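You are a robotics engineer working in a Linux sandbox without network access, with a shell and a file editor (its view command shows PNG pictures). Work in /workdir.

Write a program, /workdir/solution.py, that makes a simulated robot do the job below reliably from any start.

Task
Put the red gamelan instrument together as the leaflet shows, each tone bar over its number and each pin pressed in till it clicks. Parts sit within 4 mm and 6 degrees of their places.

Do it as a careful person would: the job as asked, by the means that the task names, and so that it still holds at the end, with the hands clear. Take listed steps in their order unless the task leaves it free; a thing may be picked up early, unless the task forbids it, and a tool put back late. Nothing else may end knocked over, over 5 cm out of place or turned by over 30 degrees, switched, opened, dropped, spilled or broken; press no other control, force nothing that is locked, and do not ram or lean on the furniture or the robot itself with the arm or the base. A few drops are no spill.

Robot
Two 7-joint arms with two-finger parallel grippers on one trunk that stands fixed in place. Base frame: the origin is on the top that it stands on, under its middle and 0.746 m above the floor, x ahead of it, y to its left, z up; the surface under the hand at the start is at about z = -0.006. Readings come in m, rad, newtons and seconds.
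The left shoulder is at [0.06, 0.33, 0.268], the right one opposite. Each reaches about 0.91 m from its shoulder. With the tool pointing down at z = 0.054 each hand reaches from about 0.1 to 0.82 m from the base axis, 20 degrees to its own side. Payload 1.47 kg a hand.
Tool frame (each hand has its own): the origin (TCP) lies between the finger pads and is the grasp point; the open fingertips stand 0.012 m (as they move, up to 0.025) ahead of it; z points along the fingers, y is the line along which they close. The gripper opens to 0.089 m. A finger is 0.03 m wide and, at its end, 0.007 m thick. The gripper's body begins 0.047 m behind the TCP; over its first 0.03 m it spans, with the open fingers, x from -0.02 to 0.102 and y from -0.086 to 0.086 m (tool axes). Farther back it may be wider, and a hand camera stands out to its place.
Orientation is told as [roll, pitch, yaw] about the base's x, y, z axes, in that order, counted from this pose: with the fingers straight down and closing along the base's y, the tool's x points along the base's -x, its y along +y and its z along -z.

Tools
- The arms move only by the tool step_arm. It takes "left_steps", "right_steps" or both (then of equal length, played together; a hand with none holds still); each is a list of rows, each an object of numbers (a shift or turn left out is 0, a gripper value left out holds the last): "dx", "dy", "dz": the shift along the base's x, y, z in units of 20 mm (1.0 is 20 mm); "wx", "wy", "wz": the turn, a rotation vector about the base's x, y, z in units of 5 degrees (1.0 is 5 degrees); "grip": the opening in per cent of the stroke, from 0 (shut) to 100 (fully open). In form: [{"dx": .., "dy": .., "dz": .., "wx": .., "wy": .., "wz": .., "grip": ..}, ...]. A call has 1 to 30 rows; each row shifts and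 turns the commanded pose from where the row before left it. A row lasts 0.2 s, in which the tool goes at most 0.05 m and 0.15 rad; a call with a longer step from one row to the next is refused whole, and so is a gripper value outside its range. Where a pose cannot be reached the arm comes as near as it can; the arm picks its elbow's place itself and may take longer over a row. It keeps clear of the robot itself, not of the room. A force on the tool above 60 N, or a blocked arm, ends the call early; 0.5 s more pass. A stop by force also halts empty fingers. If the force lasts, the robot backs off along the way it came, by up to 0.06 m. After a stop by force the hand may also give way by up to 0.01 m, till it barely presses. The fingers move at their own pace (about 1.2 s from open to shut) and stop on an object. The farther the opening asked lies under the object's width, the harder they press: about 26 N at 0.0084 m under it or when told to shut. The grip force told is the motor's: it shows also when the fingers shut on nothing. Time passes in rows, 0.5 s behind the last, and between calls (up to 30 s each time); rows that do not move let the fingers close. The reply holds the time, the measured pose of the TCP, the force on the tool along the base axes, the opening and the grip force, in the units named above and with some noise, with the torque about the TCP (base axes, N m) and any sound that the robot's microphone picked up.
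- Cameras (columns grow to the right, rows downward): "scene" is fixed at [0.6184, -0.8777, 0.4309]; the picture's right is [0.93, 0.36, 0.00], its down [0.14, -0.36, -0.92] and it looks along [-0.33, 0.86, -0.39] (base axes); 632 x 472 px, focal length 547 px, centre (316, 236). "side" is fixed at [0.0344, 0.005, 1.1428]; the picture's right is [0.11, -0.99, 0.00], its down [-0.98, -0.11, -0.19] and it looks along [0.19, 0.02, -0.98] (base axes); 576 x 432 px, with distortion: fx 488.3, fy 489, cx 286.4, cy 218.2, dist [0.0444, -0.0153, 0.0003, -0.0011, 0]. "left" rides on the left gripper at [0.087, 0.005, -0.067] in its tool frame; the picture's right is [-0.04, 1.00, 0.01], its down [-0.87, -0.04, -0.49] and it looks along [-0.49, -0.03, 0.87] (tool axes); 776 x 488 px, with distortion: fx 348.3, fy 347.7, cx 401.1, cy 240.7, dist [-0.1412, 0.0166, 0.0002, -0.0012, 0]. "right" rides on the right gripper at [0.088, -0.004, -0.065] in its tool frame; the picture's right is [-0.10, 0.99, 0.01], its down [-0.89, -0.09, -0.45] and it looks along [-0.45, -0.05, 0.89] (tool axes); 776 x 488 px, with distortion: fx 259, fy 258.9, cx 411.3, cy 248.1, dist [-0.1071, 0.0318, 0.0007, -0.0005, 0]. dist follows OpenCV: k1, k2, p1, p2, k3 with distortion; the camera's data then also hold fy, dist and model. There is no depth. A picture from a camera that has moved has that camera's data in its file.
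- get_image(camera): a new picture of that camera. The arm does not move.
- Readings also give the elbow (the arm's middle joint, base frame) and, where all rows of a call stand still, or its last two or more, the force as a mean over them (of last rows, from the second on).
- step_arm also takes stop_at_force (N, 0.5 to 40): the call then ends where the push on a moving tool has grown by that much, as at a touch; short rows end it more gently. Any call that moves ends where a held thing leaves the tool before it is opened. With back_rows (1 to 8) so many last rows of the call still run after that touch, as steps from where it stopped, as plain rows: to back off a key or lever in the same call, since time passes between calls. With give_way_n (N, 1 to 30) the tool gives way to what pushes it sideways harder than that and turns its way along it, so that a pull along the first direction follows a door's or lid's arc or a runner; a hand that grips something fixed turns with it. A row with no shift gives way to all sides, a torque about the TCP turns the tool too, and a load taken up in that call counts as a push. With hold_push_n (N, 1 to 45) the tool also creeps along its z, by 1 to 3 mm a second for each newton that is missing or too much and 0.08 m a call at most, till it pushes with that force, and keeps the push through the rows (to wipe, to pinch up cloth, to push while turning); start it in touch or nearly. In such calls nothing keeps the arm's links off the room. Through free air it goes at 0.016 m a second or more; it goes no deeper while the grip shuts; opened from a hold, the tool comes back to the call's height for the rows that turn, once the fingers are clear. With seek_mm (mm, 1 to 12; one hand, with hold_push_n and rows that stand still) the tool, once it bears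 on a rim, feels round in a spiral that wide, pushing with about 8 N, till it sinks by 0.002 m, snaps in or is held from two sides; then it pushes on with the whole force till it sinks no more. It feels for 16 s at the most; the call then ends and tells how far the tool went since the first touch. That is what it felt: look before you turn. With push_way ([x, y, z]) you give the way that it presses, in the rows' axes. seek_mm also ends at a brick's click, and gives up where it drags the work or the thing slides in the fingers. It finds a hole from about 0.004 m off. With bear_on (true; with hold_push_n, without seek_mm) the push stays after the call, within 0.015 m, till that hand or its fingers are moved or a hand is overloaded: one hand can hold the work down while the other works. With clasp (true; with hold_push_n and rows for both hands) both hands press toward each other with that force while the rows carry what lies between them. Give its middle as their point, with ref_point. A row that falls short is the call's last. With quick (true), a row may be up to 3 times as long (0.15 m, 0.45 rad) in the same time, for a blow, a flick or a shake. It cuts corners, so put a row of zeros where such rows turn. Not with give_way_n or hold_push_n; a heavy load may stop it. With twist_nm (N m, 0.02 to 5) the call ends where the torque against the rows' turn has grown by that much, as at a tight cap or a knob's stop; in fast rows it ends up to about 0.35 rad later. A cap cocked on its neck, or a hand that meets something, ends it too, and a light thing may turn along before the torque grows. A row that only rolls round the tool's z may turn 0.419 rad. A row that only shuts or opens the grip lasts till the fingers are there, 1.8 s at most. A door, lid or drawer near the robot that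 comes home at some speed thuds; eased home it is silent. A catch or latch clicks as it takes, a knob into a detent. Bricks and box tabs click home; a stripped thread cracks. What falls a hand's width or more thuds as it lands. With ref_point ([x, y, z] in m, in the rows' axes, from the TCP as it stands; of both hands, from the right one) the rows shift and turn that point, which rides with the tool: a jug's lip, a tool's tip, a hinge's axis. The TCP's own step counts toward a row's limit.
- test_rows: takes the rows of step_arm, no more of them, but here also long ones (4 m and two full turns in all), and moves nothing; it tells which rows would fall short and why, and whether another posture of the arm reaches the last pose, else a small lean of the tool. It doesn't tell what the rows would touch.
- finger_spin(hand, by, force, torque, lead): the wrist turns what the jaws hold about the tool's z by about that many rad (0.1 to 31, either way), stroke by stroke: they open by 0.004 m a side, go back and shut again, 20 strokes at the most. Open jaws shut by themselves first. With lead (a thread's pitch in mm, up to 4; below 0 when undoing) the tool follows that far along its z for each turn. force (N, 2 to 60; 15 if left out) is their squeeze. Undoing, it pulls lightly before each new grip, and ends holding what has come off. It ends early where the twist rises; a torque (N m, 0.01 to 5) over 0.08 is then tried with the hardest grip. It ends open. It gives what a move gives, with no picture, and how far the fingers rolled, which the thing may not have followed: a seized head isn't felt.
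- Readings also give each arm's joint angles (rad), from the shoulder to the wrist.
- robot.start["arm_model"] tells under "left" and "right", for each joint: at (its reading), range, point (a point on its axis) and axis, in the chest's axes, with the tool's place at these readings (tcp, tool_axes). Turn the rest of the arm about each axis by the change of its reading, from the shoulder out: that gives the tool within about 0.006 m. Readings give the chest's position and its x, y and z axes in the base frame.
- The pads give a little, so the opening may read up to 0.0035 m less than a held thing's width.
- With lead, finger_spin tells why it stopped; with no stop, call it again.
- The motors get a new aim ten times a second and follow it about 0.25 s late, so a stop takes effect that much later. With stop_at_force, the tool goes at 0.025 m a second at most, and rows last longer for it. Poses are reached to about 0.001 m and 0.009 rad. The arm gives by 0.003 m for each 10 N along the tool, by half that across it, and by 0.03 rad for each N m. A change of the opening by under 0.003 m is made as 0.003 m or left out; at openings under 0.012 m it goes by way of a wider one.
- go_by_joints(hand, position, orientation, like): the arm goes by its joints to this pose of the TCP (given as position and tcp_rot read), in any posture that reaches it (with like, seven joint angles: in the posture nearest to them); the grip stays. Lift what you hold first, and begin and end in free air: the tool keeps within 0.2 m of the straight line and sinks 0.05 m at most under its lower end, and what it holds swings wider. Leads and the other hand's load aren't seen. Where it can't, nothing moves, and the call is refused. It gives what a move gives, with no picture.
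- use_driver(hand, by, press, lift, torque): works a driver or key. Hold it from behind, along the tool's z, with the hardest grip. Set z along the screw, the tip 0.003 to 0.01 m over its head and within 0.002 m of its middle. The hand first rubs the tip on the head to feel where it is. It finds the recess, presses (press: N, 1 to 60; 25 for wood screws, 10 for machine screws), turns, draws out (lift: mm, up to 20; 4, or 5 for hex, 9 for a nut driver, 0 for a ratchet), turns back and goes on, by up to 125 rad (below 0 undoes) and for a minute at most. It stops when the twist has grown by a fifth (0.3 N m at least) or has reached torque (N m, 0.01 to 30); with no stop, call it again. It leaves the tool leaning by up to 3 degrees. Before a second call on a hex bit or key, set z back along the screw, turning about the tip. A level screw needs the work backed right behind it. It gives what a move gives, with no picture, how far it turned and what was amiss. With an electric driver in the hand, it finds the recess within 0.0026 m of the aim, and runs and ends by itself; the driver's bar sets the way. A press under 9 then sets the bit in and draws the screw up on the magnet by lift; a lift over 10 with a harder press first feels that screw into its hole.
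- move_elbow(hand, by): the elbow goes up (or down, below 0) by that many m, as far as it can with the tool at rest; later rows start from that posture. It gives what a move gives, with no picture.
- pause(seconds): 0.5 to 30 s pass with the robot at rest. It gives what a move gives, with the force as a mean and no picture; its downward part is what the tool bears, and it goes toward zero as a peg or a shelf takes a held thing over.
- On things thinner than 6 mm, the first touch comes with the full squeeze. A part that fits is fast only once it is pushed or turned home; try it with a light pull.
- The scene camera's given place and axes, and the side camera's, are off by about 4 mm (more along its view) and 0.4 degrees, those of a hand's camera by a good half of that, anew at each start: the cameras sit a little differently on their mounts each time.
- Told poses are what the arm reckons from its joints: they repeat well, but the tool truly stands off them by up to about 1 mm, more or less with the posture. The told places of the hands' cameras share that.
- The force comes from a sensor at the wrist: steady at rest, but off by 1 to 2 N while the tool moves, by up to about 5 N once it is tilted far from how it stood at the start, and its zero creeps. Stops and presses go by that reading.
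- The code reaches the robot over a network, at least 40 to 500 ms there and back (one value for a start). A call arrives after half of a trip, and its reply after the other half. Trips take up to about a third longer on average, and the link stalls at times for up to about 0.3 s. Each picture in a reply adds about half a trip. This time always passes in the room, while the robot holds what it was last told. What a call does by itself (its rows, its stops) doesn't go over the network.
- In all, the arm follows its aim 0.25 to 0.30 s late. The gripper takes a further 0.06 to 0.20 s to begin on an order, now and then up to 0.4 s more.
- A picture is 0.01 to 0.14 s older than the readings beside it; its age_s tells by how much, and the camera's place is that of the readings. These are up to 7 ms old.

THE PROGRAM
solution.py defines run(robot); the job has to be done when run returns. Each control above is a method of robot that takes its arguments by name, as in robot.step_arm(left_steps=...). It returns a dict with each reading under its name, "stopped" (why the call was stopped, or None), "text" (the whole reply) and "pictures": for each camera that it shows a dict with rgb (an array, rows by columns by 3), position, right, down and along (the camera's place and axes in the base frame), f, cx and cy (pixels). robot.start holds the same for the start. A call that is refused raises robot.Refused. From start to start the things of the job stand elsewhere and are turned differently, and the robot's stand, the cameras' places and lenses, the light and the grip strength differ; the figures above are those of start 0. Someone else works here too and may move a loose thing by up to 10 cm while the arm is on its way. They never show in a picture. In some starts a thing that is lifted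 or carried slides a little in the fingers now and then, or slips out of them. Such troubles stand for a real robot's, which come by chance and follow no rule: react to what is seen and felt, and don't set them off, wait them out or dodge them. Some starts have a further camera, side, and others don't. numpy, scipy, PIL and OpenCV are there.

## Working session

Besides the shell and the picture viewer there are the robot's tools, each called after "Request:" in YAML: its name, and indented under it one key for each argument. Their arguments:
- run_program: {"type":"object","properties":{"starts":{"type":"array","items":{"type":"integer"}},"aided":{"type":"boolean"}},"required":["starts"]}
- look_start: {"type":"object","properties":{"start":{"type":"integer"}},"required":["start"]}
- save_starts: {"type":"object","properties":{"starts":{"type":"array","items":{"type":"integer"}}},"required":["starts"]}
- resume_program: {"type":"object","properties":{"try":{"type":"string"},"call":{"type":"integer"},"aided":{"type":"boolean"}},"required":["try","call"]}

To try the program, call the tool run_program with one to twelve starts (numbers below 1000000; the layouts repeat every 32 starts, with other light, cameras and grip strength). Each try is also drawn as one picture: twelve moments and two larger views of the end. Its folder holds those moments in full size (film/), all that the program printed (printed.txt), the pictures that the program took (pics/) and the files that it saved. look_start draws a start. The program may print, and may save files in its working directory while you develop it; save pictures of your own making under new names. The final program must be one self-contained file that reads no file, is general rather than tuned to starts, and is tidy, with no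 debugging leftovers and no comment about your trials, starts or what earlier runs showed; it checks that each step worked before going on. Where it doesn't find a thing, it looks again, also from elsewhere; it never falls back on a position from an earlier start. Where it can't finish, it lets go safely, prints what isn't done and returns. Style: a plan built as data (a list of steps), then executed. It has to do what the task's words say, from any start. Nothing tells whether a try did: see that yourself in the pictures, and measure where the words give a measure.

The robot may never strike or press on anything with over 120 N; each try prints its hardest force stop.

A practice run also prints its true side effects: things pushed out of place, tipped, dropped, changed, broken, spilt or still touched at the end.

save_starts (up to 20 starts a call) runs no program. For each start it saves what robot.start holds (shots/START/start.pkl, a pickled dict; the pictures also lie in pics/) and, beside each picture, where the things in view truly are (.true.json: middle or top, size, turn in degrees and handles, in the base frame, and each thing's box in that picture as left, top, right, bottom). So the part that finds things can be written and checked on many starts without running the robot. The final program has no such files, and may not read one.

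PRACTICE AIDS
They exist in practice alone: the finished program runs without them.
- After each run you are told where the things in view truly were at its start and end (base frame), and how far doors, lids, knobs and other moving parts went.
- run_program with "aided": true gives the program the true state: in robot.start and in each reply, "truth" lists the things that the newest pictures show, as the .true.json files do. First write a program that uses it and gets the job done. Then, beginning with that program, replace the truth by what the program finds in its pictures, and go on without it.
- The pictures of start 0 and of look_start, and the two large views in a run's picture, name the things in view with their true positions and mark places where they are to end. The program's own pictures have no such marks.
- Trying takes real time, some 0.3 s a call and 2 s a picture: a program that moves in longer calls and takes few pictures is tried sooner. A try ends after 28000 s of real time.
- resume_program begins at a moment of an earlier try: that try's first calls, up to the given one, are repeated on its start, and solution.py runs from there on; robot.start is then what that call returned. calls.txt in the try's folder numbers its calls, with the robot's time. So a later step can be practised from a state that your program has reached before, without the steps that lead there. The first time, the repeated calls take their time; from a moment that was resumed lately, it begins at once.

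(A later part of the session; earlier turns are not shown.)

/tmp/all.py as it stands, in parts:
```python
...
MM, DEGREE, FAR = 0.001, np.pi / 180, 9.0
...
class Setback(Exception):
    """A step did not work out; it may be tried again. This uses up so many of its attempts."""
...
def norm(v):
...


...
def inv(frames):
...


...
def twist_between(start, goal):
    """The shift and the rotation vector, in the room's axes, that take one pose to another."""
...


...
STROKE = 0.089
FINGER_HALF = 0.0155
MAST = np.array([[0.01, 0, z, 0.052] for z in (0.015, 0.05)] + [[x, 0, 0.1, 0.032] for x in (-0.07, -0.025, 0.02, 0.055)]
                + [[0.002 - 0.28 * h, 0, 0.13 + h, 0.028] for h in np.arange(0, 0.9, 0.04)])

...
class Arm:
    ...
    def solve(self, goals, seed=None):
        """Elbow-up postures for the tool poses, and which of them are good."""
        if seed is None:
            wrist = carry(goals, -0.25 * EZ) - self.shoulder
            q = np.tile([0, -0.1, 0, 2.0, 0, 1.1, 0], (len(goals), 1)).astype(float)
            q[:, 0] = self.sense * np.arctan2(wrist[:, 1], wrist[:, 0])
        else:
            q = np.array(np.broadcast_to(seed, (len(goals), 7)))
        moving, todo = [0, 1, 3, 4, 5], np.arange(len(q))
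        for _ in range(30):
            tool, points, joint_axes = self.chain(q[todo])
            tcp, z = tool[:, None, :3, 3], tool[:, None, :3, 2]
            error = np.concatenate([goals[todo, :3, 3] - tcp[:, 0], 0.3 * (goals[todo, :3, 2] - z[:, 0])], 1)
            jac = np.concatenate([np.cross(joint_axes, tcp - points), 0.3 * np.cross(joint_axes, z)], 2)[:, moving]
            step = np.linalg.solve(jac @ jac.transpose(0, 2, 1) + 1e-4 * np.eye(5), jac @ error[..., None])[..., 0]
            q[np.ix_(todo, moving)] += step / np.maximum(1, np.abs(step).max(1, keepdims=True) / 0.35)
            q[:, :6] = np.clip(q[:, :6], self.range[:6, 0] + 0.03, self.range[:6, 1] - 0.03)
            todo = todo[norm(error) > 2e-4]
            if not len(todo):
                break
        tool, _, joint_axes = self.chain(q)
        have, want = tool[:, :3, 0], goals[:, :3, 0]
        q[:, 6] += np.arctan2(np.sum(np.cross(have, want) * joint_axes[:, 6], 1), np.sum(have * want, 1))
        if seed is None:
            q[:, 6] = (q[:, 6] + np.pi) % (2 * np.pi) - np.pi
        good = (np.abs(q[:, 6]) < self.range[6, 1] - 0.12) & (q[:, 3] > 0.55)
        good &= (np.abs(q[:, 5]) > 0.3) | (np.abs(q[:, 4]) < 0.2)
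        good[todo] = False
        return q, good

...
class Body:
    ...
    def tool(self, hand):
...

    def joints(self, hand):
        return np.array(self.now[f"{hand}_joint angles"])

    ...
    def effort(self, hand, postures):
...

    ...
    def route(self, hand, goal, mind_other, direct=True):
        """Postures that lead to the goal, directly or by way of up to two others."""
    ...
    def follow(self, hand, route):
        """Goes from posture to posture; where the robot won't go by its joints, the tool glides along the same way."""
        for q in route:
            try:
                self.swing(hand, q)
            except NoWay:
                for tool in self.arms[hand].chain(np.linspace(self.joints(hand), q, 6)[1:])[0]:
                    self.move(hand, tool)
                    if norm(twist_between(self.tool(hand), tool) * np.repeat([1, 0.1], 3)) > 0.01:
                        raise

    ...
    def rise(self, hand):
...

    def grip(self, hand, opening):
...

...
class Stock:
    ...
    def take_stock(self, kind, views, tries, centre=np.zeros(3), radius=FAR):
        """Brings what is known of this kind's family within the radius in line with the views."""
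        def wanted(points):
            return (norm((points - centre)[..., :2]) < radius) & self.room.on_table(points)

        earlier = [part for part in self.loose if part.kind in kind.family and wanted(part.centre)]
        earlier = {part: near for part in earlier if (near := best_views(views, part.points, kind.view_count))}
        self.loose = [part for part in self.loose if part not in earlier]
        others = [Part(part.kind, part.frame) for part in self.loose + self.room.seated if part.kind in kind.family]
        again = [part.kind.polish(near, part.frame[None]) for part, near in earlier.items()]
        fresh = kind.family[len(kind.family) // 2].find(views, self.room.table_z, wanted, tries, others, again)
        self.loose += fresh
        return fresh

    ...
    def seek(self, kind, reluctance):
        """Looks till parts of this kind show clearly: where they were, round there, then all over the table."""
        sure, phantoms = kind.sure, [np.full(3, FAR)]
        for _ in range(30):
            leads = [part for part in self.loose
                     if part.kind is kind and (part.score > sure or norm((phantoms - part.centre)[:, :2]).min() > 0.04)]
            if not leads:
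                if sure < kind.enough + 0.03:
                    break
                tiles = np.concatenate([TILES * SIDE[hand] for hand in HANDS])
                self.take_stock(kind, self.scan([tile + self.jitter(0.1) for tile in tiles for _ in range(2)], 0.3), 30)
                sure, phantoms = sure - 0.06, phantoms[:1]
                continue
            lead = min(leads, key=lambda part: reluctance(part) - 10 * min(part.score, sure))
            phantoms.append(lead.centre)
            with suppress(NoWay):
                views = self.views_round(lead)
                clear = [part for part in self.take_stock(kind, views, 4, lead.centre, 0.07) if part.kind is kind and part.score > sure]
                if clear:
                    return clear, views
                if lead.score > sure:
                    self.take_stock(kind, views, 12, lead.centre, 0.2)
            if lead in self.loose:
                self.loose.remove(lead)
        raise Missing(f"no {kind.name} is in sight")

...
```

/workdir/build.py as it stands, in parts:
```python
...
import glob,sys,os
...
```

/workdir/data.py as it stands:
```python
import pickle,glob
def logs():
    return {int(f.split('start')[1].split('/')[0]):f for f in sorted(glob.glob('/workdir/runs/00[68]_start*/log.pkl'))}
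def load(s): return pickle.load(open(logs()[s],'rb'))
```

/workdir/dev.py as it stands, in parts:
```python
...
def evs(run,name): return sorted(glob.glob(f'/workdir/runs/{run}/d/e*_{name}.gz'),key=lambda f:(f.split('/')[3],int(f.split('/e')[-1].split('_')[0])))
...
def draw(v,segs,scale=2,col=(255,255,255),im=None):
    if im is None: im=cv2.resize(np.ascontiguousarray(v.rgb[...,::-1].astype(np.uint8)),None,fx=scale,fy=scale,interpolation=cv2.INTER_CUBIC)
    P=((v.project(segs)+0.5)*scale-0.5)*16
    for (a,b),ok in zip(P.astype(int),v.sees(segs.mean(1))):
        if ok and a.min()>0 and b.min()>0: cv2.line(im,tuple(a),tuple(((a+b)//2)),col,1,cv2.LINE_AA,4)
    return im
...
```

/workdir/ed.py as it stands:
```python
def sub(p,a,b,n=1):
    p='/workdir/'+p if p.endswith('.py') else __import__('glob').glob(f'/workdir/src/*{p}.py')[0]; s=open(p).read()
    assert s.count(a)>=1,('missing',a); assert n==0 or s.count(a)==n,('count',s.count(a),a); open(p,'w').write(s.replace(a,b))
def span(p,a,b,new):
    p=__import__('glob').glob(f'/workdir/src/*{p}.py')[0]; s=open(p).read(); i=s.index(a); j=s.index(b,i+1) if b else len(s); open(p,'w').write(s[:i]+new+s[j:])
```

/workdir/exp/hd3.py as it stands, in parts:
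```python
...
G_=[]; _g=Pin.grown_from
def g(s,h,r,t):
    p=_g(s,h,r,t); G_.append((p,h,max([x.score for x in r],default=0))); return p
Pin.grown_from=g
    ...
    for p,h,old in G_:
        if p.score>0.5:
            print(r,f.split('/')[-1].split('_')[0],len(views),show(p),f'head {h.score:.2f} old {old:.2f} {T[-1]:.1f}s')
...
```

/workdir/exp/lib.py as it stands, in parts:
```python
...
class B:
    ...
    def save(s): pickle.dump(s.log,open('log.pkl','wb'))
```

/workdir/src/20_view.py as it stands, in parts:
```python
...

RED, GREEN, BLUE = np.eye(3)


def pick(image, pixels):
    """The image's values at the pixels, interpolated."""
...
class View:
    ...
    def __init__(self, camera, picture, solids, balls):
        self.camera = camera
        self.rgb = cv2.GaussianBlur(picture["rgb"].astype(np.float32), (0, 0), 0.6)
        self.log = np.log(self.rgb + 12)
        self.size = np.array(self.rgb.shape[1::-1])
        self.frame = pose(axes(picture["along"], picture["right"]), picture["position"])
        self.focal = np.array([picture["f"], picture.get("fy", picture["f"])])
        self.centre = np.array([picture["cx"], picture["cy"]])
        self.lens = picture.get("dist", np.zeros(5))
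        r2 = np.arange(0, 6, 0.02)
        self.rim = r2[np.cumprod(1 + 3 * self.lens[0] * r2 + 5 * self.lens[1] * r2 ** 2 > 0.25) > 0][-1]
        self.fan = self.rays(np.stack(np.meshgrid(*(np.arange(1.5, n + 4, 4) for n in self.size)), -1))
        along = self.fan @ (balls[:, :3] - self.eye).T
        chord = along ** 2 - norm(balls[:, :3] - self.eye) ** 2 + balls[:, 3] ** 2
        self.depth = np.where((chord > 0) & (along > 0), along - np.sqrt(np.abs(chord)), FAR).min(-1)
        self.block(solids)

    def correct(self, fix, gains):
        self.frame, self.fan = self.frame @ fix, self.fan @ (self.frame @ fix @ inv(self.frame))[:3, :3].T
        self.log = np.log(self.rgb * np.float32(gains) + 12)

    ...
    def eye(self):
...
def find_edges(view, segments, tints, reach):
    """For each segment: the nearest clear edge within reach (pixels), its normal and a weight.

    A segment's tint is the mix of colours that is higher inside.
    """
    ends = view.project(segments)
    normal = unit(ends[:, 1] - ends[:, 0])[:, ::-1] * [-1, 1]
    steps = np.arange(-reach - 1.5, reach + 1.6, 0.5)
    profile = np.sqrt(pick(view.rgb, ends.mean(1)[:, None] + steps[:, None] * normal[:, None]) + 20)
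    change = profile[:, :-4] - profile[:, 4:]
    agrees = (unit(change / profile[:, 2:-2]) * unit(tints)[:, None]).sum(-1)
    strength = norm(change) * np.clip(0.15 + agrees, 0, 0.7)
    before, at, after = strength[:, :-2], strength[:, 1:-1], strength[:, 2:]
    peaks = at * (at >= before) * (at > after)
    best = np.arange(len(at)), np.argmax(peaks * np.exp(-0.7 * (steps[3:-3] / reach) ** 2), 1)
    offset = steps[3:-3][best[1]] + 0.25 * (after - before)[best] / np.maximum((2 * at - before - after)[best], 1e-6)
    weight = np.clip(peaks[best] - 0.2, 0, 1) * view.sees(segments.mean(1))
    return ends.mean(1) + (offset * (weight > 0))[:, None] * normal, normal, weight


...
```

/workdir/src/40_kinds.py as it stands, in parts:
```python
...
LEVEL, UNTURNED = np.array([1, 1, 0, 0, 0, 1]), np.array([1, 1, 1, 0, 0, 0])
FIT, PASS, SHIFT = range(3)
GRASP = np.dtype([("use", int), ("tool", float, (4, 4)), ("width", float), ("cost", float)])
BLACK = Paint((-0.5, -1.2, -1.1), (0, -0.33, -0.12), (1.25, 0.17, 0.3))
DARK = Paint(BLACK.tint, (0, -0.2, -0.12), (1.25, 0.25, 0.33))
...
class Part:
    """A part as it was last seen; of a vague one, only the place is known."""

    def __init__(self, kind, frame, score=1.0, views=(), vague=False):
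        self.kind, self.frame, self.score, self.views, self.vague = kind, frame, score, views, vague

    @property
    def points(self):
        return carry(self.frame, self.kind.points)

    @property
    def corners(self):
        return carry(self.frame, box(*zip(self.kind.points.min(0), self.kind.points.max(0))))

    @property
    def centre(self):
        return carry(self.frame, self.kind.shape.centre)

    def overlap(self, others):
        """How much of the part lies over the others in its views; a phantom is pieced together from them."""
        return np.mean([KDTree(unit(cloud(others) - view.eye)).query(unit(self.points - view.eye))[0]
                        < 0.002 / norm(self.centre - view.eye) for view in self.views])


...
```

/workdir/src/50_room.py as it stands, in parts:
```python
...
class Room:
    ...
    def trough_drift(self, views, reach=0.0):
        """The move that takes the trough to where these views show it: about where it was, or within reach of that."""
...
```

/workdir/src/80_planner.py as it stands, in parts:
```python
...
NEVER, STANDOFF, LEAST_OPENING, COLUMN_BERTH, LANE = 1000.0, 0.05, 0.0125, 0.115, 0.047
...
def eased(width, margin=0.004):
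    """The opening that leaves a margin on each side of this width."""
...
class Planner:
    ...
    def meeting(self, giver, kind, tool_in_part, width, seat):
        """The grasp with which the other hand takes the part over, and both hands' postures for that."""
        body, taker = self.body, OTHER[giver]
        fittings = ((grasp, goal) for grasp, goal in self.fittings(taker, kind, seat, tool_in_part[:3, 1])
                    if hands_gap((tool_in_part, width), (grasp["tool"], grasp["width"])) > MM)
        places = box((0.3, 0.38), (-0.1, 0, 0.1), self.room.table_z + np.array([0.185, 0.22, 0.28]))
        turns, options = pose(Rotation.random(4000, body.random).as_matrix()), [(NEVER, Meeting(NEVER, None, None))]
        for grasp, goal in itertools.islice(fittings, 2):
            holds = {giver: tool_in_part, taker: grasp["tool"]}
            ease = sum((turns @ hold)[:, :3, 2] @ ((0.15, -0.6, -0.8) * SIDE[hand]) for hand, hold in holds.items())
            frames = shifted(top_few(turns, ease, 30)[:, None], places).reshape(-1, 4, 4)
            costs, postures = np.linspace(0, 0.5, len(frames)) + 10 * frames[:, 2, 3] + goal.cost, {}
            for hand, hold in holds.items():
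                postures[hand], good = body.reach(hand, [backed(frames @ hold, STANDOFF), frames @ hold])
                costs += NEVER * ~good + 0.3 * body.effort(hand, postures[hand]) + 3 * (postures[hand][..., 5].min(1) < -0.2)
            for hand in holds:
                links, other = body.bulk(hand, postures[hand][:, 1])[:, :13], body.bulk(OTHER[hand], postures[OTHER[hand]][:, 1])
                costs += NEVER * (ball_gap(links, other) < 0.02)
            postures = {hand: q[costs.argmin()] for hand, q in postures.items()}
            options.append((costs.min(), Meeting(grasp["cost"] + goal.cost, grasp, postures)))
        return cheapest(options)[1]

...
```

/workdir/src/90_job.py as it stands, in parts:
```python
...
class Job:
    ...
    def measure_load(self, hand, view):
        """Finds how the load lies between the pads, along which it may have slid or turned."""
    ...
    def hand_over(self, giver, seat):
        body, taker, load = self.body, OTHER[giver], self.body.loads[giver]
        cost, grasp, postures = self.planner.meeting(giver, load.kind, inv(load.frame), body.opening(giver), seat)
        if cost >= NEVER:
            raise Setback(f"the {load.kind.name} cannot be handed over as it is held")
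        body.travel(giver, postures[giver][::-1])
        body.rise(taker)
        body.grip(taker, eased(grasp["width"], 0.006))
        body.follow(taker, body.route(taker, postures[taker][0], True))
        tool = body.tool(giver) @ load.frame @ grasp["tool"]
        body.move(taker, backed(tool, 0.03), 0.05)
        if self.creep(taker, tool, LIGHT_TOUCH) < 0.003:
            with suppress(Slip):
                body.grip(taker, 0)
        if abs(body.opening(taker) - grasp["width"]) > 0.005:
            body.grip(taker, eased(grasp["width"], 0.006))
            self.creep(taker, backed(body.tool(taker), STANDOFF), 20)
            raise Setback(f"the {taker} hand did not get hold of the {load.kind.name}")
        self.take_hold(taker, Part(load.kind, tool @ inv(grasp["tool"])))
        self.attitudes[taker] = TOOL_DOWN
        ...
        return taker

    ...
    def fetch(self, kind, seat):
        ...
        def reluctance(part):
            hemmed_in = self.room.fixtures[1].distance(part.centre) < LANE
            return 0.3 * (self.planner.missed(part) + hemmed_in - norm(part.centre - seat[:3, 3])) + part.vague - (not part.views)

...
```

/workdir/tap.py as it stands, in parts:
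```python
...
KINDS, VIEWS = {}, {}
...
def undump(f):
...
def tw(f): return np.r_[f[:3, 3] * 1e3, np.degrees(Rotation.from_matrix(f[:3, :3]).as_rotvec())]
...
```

```bash
cd /workdir && n=$(grep -n 'REFUSED' runs/026_start69/log.txt | head -1 | cut -d: -f1); sed -n "$((n-2)),$((n+16))p" runs/026_start69/log.txt | cut -c1-330; grep -h REFUSED runs/02[456]_start*/log.txt | sed 's/.*\] //' | cut -c1-150 | sort | uniq -c
```

```text
[582 1330s]    . l st [  0.    0.  125.9] p [ 485.1 -173.   178.8] F [-0.2  0.9 -1.3] w 4.4
[582 1330s] >> hand_over e116 left
[583 1330s] REFUSED go_by_joints left [0.86, 0.72, 0.01, 1.16, -0.01, 1.26, 1.16] [0.87, -0.06, 0.0, 2.61, -0.15, -0.12, -0.55] it found no way there; nothing moved
[584 1333s]    . l st [0.6 6.4 0.3] p [ 485.5 -166.9  180.9] F [-0.3  1.  -1.1] w 4.4
[585 1335s]    . l st [-10.5  14.7  -1.2] p [ 475.  -152.7  178.6] F [ 0.   0.8 -1.2] w 4.4
[586 1337s]    . l st [-22.1  22.2   2.2] p [ 453.4 -130.2  180.4] F [ 0.1  0.9 -1.3] w 4.4
[587 1338s]    . l st [-33.7  28.2   1.5] p [ 420.1 -101.7  182.3] F [-0.1  0.7 -1. ] w 4.4
[588 1340s]    . l st [-44.   34.6   0.8] p [378.9 -64.9 184.6] F [ 2.9  3.4 -0.5] w 4.4
[589 1342s]    . r st [0 0 0] p [ 215.3 -485.3  559.3] F [-0.6 -0.1 -1.1] w 26.6
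[590 1345s]    . r go  p [ 371.9 -159.9  218.8] F [ 0.1  0.1 -1.1] w 26.6
[591 1347s]    . r st [26.  34.5 -9.4] p [ 397.7 -124.8  209.4] F [-0.1 -0.1 -0.7] w 26.6
[592 1349s]    . r st [  2.6  25.3 -15.1] stop_at_f=4.0 p [ 396.2 -109.4  196.7] F [-2.6 -2.2 -2.6] w 27.8 stopped: stopped in row 6 (right hand): the force on the tool passed its limit at 88 N (the readings are from after the stop) (hand on the other arm); the commanded pose is now the measured one
[593 1350s]    . r st [0 0 0] p [ 399.4 -106.8  198. ] F [ 1.   0.2 -0.2] w 26.6
[594 1354s]    . r st [ -3.8 -43.1  25.1] stop_at_f=20 p [ 396.2 -149.7  223.6] F [-0.3  0.1 -0.7] w 26.6
[594 1354s] !! hand_over e116 the right hand did not get hold of the pin
[594 1354s] !! carry_out e108 the right hand did not get hold of the pin
[595 1355s]    . l st [0 0 0] p [389.1 -51.4 176.2] F [17.3 18.8 -6.8] w 4.4
[595 1355s] >> set_down e117 left
[596 1358s]    . l st [0.  0.  8.3] p [383.4 -63.8 189.1] F [ 7.5  3.7 -2.9] w 4.4
     23 it found no way there; nothing moved
```

```bash
cd /workdir && for f in runs/02[3456]_start*/log.txt; do grep -A7 REFUSED $f | awk -v f=${f:5:11} '/REFUSED/{if(s)print s; sub(/.*go_by_joints /,""); sub(/it found.*/,""); gsub(/, /," "); s=f" "$0" ->"; next} /\. [lr] (st|go)/{ match($0,/\. [lr] ../); s=s" "substr($0,RSTART+2,1) substr($0,RSTART+4,1)} /!!/{s=s" !!"} END{if(s)print s}'; done; cat runs/02[456]_start*/joints.txt | awk '{q5=$15; if (q5<-0.2) a++; else if (q5<0) b++; else if (q5<0.3) c++; else d++} END{print a,b,c,d}'; grep -c '>> hand_over' runs/02[456]_start*/log.txt | cut -d: -f2 | paste -sd+ | bc
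```

```text
023_start32 {'hand': 'left' 'position': [0.09101085238522733 -0.12239452835050633 0.2023796233525422] 'like': [1.6498655900888413 0.12305533049191923 0.0 1.964620169595648 -0.31550836615422206 1.2785353486757551 1.1123762277447025] 'orientation': [-0.3398288597393746 0.13846551529340023 2.454524565036112]}  -> ls ls ls ls ls ls ls
023_start32 {'hand': 'left' 'position': [0.0964529202474369 -0.12178041268291226 0.20481821528886998] 'like': [1.6286720130557921 0.11208185961827406 0.0 1.9688656739630999 -0.29677062406071375 1.2716473894587417 1.0847928633154922] 'orientation': [-0.32220598652647925 0.1230297672716909 2.459545477957004]}  -> ls ls ls ls ls ls ls
023_start32 {'hand': 'left' 'position': [0.2905678474432611 0.12222708401958587 0.17616772516174037] 'like': [0.6593209770713061 -0.9412153822834063 0.0 3.1290500000000003 0.6596105803430209 0.44481286344834264 -1.0479711095433033] 'orientation': [-0.04864886831154569 0.6425297062478168 1.946768338116768]}  -> ls ls ls ls ls rs rg
023_start56 {'hand': 'right' 'position': [0.3821344268304959 0.06830373654415298 0.17265023383330363] 'like': [0.8458225463731269 -0.012983464905839426 0.0 2.41423905524168 1.6602745559660894 0.38764885014092865 0.7841153148966776] 'orientation': [-0.34741084540672273 -0.7916864154038211 1.8419419973571745]}  -> rs rs rs rs rs ls lg
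023_start56 {'hand': 'right' 'position': [0.18573679559321143 0.27154006388307483 0.16960650037698005] 'like': [1.2973010945197578 0.3093399778611127 0.0 1.9819880583637197 0.8469022658066017 0.5134889744591145 1.7627543079184615] 'orientation': [-3.938916719459229e-07 -0.6108650250773185 1.9940176396314986]}  -> rs rs rs rs rs rs rs
024_start40 left [1.12 -0.0 0.27 2.2 -0.0 0.94 -1.3] [0.97 -0.09 0.13 2.38 0.73 0.67 0.09]  -> ls ls ls ls ls lg rs
024_start44 left [-0.41 -0.42 -0.02 2.61 -0.02 0.95 -0.53] [0.07 -1.37 0.0 3.1 0.53 1.64 -2.54]  -> ls ls ls ls ls ls ls
024_start57 right [1.4 -0.03 0.1 2.25 0.01 0.92 -1.28] [1.12 -0.39 0.05 2.31 1.07 0.66 -0.16]  -> rs rs !! !! rs lg
024_start57 right [1.36 -0.09 0.08 2.26 0.18 0.87 -1.07] [1.13 0.02 0.04 1.68 -0.04 1.05 -1.54]  -> rs !! rs rg rs rs
024_start58 right [0.79 1.05 0.05 0.61 -0.05 1.48 -1.55] [0.78 -0.0 0.0 2.39 1.44 0.52 1.12]  -> rs rs rs rs rs ls lg
025_start48 right [0.6 0.26 0.0 1.87 -0.0 1.01 2.1] [0.92 -0.07 0.0 2.55 0.13 0.04 -0.7]  -> rs rs rs rs rs ls lg
025_start52 left [0.6 1.22 1.53 0.36 -1.36 1.86 -0.36] [0.38 -0.12 0.77 1.71 -0.66 1.7 -0.8]  -> ls !! !! ls
025_start52 left [0.6 1.22 1.53 0.36 -1.36 1.86 -0.36] [0.56 0.54 0.77 1.19 -0.63 1.47 -1.05]  -> ls ls ls ls ls lg ls
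025_start53 left [1.32 -0.05 0.08 2.26 0.01 0.93 -1.86] [0.85 -0.02 0.0 2.4 1.16 0.4 1.5]  -> ls ls ls ls ls rs rg
025_start55 left [-0.77 -0.5 -0.0 1.48 -0.0 2.17 0.8] [0.22 0.09 0.0 2.03 -0.05 1.0 1.81]  -> ls ls ls ls ls ls ls
025_start55 right [0.85 0.92 0.08 0.9 -0.21 1.17 -2.41] [0.82 -0.04 0.0 2.44 1.73 0.43 0.72]  -> rs rs rs rs rs ls lg
026_start65 right [0.27 0.19 0.04 1.96 -0.01 0.98 0.58] [0.92 -0.04 0.0 2.55 0.07 -0.02 -0.71]  -> rs rs rs rs rs ls lg
026_start65 right [0.57 -0.04 0.37 2.55 0.25 -0.02 -0.86] [1.16 -0.75 0.0 2.83 0.0 1.06 -2.41]  -> rs rs rs rs rs rs rs
026_start69 left [0.86 0.72 0.01 1.16 -0.01 1.26 1.16] [0.87 -0.06 0.0 2.61 -0.15 -0.12 -0.55]  -> ls ls ls ls ls rs rg
026_start73 right [0.96 0.19 0.07 1.76 0.21 1.45 -1.53] [1.16 0.61 0.0 1.33 0.22 1.63 -1.94]  -> rs rs rs rs rs rs rs
026_start73 right [0.13 -0.08 0.03 1.55 -0.05 1.86 -2.0] [1.18 0.52 0.0 1.43 0.2 1.57 -1.93]  -> rs rs rs rs rs rs rs
026_start73 right [1.37 -0.16 0.18 2.24 0.09 1.15 -1.05] [0.51 -0.37 0.0 2.57 1.53 0.45 0.83]  -> rs rs rs rs rs rg ls
026_start74 left [0.67 0.7 0.1 1.16 -0.06 1.28 -2.09] [0.86 -0.02 0.0 2.41 1.52 0.35 0.92]  -> ls ls ls ls ls rs rg
026_start74 right [-0.72 -0.51 -0.03 1.48 -0.02 2.17 -1.97] [0.54 0.08 0.0 1.97 -0.05 1.16 -1.42]  -> rs rs rs rs rs rs rs
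026_start74 right [0.99 -0.82 -0.27 2.74 0.06 1.7 -2.73] [1.37 0.21 0.0 1.82 0.36 1.48 -1.75]  -> rs rs rs rs rs rs rs
026_start77 left [0.9 0.07 0.13 2.04 -0.01 1.03 1.9] [1.67 -0.03 0.0 1.93 -0.33 1.45 2.21]  -> ls ls ls ls ls rg lg
026_start91 left [0.88 1.1 0.06 0.56 0.02 1.33 -2.04] [0.87 -0.01 0.0 2.42 1.89 0.35 0.55]  -> ls ls ls ls ls rs rg
026_start91 left [-0.47 -0.5 -0.02 1.48 -0.01 2.17 -1.6] [-1.04 -1.11 -0.02 1.97 0.46 1.97 -2.03]  -> ls ls ls ls ls lg lg
 6 34 4387bash: bc: command not found
```

```bash
cd /workdir && cat > /tmp/e.py <<'EOF'
from ed import *
sub('planner','''0.3 * body.effort(hand, postures[hand]) + 3 * (postures[hand][..., 5].min(1) < -0.2)''','''0.3 * body.effort(hand, postures[hand]) + 2 * (bend < STRAIGHT_WRIST) + 2 * (bend < 0)''')
sub('planner','''                costs += NEVER * ~good + 0.3''','''                bend = postures[hand][..., 5].min(1)
                costs += NEVER * ~good + 0.3''')
sub('arm','''FINGER_HALF = 0.0155
''','''FINGER_HALF = 0.0155
STRAIGHT_WRIST = 0.3
''')
sub('arm','''(np.abs(q[:, 5]) > 0.3) |''','''(np.abs(q[:, 5]) > STRAIGHT_WRIST) |''')
sub('body','''            except NoWay:
                for tool in''','''            except NoWay:
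                if q[5] < STRAIGHT_WRIST:
                    raise
                for tool in''')
sub('job','''        body.rise(taker)
        body.grip(taker, eased(grasp["width"], 0.006))
        body.follow(taker, body.route(taker, postures[taker][0], True))
''','''        offered = body.tool(giver)
        body.rise(taker)
        body.grip(taker, eased(grasp["width"], 0.006))
        body.follow(taker, body.route(taker, postures[taker][0], True))
        if body.off_by(giver, offered) > 0.004:
            raise Setback(f"the {giver} hand does not keep still")
''')
sub('body','''if norm(twist_between(self.tool(hand), tool) * np.repeat([1, 0.1], 3)) > 0.01:''','''if self.off_by(hand, tool) > 0.01:''')
sub('body','''    def joints(self, hand):
''','''    def off_by(self, hand, goal):
        """How far the tool is from that pose; a turn counts by how far it moves the wrist."""
        return norm(twist_between(self.tool(hand), goal) * np.repeat([1, 0.1], 3))

    def joints(self, hand):
''')
# phantoms by the feet
sub('stock','''        sure, phantoms = kind.sure, [np.full(3, FAR)]
''','''        feet = [(arm.shoulder, 0.095) for arm in self.body.arms.values()]
        sure, deceptive = kind.sure, list(feet)
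''')
sub('stock','''            leads = [part for part in self.loose
                     if part.kind is kind and (part.score > sure or norm((phantoms - part.centre)[:, :2]).min() > 0.04)]
''','''            leads = [part for part in self.loose if part.kind is kind
                     and (part.score > sure or all(norm((place - part.centre)[:2]) > radius for place, radius in deceptive))]
''')
sub('stock','''sure, phantoms = sure - 0.06, phantoms[:1]''','''sure, deceptive = sure - 0.06, list(feet)''')
sub('stock','''phantoms.append(lead.centre)''','''deceptive.append((lead.centre, 0.04))''')
# memory
sub('stock','''        self.loose += fresh
''','''        fresh = [Part(part.kind, part.frame, part.score, vague=part.vague) for part in fresh]
        self.loose += fresh
''')
sub('job','''+ part.vague - (not part.views)''','''+ part.vague - (part.score == HANDLED)''')
sub('kinds','''score=1.0, views=(), vague=False''','''score=HANDLED, views=(), vague=False''')
sub('kinds','''FIT, PASS, SHIFT = range(3)
''','''FIT, PASS, SHIFT = range(3)
HANDLED = 1.0
''')
sub('kinds','''"""A part as it was last seen; of a vague one, only the place is known."""''','''"""A part as it was last seen or handled; of a vague one, only the place is known."""''')
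EOF
PYTHONPATH=. python3 /tmp/e.py
cat > exp/ml.py <<'EOF'
from dev import *
out=[]
for r in ('026_start65','026_start70','026_start73'):
  for f in evs(r,'measure_load'):
    VIEWS.clear(); c=undump(f); j=c['job']; h,v=c['args']; j.measure_load(h,v); out.append(np.r_[tw(j.body.loads[h].frame)[:3],tw(inv(j.room.trough)@j.room.trough_drift([v])@j.room.trough)[:3]])
np.save(sys.argv[1],out)
EOF
./py exp/ml.py /tmp/a.npy
cat > /tmp/e.py <<'EOF'
from ed import *
sub('view','''        self.rgb = cv2.GaussianBlur(picture["rgb"].astype(np.float32), (0, 0), 0.6)
        self.log = np.log(self.rgb + 12)
        self.size = np.array(self.rgb.shape[1::-1])
''','''        self.log = np.log(cv2.GaussianBlur(picture["rgb"].astype(np.float32), (0, 0), 0.6) + HAZE)
        self.size = np.array(self.log.shape[1::-1])
''')
sub('view','''np.log(self.rgb * np.float32(gains) + 12)''','''np.log((np.exp(self.log) - HAZE) * np.float32(gains) + HAZE)''')
sub('view','''np.sqrt(pick(view.rgb, ends.mean(1)[:, None] + steps[:, None] * normal[:, None]) + 20)''','''np.sqrt(np.exp(pick(view.log, ends.mean(1)[:, None] + steps[:, None] * normal[:, None])) + 8)''')
sub('view','''RED, GREEN, BLUE = np.eye(3)
''','''RED, GREEN, BLUE = np.eye(3)
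HAZE = 12
''')
EOF
cp src/20_view.py /tmp/20_view.bak; PYTHONPATH=. python3 /tmp/e.py; sed -i 's/np.ascontiguousarray(v.rgb\[...,::-1\].astype(np.uint8))/np.ascontiguousarray(v.raw[...,::-1])/' dev.py; ./py exp/ml.py /tmp/b.npy; python3 -c "
import numpy as np; d=np.load('/tmp/a.npy')-np.load('/tmp/b.npy'); print(d.mean(0).round(3),np.abs(d).max(0).round(3))"; grep -n "correct(" -B8 -A3 src/50_room.py
```

```text
[ 0.028  0.001 -0.03  -0.001  0.01  -0.   ] [0.093 0.015 0.093 0.042 0.061 0.   ]
89-    def calibrate(self, views):
90-        """Finds each hand camera's true seat and, from the leaflet's white, its colour cast."""
91-        paper = carry(self.page, box(np.linspace(-0.19, 0.19, 20), np.linspace(0.01, 0.21, 10), [0.003]))
92-        for hand, fix in zip(HANDS, self.fit_trough(views)):
93-            own = [view for view in views if view.camera == hand]
94-            whites = np.concatenate([view.colour(paper[view.sees(paper)]) for view in own] + [np.ones((1, 3))])
95-            self.camera_fixes[hand] = fix, np.exp(PAPER - np.median(whites - whites.mean(1, keepdims=True), 0))
96-            for view in own:
97:                view.correct(*self.camera_fixes[hand])
98-
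99-    def find_furniture(self, views):
100-        """The table, whose far edge and left end have walls near them, and the leaflet on its easel."""
```

```bash
cd /workdir && sed -i 's/^def g(s,h,r,t):/def g(s,h,t):/; s/p=_g(s,h,r,t); G_.append((p,h,max(\[x.score for x in r\],default=0)))/p=_g(s,h,t); G_.append((p,h,0))/; s/c\[.job.\].stock.take_stock(\*c\[.args.\]); T/F_=c["job"].stock.take_stock(*c["args"]); T/; s/if p.score>0.5:/if p.score>0.48 and any(x.frame is p.frame for x in F_):/; s/if kind.name!=.pin.: continue/if kind.name!="pin" or (len(views)>14 and int(f.split("\/e")[-1].split("_")[0])>140): continue/' exp/hd3.py && (./py exp/hd3.py 026_start64,026_start66,026_start67 1 v/a.png > /tmp/o1 2>&1 &) ; cd /workdir; ./py exp/hd3.py 026_start74,026_start77,025_start55 1 v/b.png > /tmp/o2 2>&1; while pgrep -f hd3.py >/dev/null; do sleep 3; done; cat /tmp/o1 /tmp/o2 | sed 's/026_start//; s/old 0.00//' | cut -c1-90
```

```text
64 e2 14 <pin [409.  68.   6.] 0.58> head 0.58  24.1s
64 e2 14 <pin [412.  48.  -5.] 0.54> head 0.56  24.1s
64 e79 3 <pin [490. -43.   2.] 0.50> head 0.46  3.9s
64 e99 3 <pin [409.  35.   1.] 0.51> head 0.58  3.7s
64 e99 3 <pin [407.  73.   2.] 0.51> head 0.53  3.7s
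64 e102 3 <pin [408.  73.   4.] 0.55> head 0.59  2.7s
64 e113 3 <pin [-24. 317.   6.] 0.52> head 0.55  2.2s
64 e141 3 <pin [563. 338.   3.] 0.54> head 0.60  2.8s
64 e142 3 <pin [565. 333.   4.] 0.53> head 0.62  2.4s
64 e150 3 <pin [562. 340.   2.] 0.53> head 0.58  1.8s
67 e70 3 <pin [ 226. -150.    2.] 0.68> head 0.56  3.0s
97 [ 2.  4. 24.]
74 e2 14 <pin [513. -39.  21.] 0.51> head 0.63  21.8s
74 e80 3 <pin [519. -20.  20.] 0.56> head 0.61  3.3s
74 e85 3 <pin [515. -30.  29.] 0.50> head 0.56  3.4s
74 e102 3 <pin [515. -32.  22.] 0.66> head 0.66  2.4s
74 e107 3 <pin [513. -29.  22.] 0.56> head 0.59  2.1s
74 e121 3 <pin [505. -39.  22.] 0.57> head 0.73  1.7s
74 e124 3 <pin [507. -36.  22.] 0.56> head 0.71  1.9s
74 e131 16 <pin [507. -13.  21.] 0.52> head 0.69  20.1s
74 e137 16 <pin [507. -16.  23.] 0.54> head 0.69  18.3s
74 e147 3 <pin [507. -36.  23.] 0.57> head 0.67  2.9s
74 e153 3 <pin [506. -14.  23.] 0.64> head 0.81  2.9s
77 e2 14 <pin [ 433. -101.   17.] 0.60> head 0.74  20.8s
77 e91 3 <pin [ 436. -103.   19.] 0.64> head 0.79  1.9s
77 e97 3 <pin [ 437. -102.   17.] 0.75> head 0.88  3.0s
100 [ 2.  3. 22.]
```

```bash
cd /workdir && python3 build.py until=2800 && df -h /workdir | tail -1 && du -sh runs
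```

```text
2177 lines
/dev/vda        252G   21G   61G  26% /
19G	runs
```

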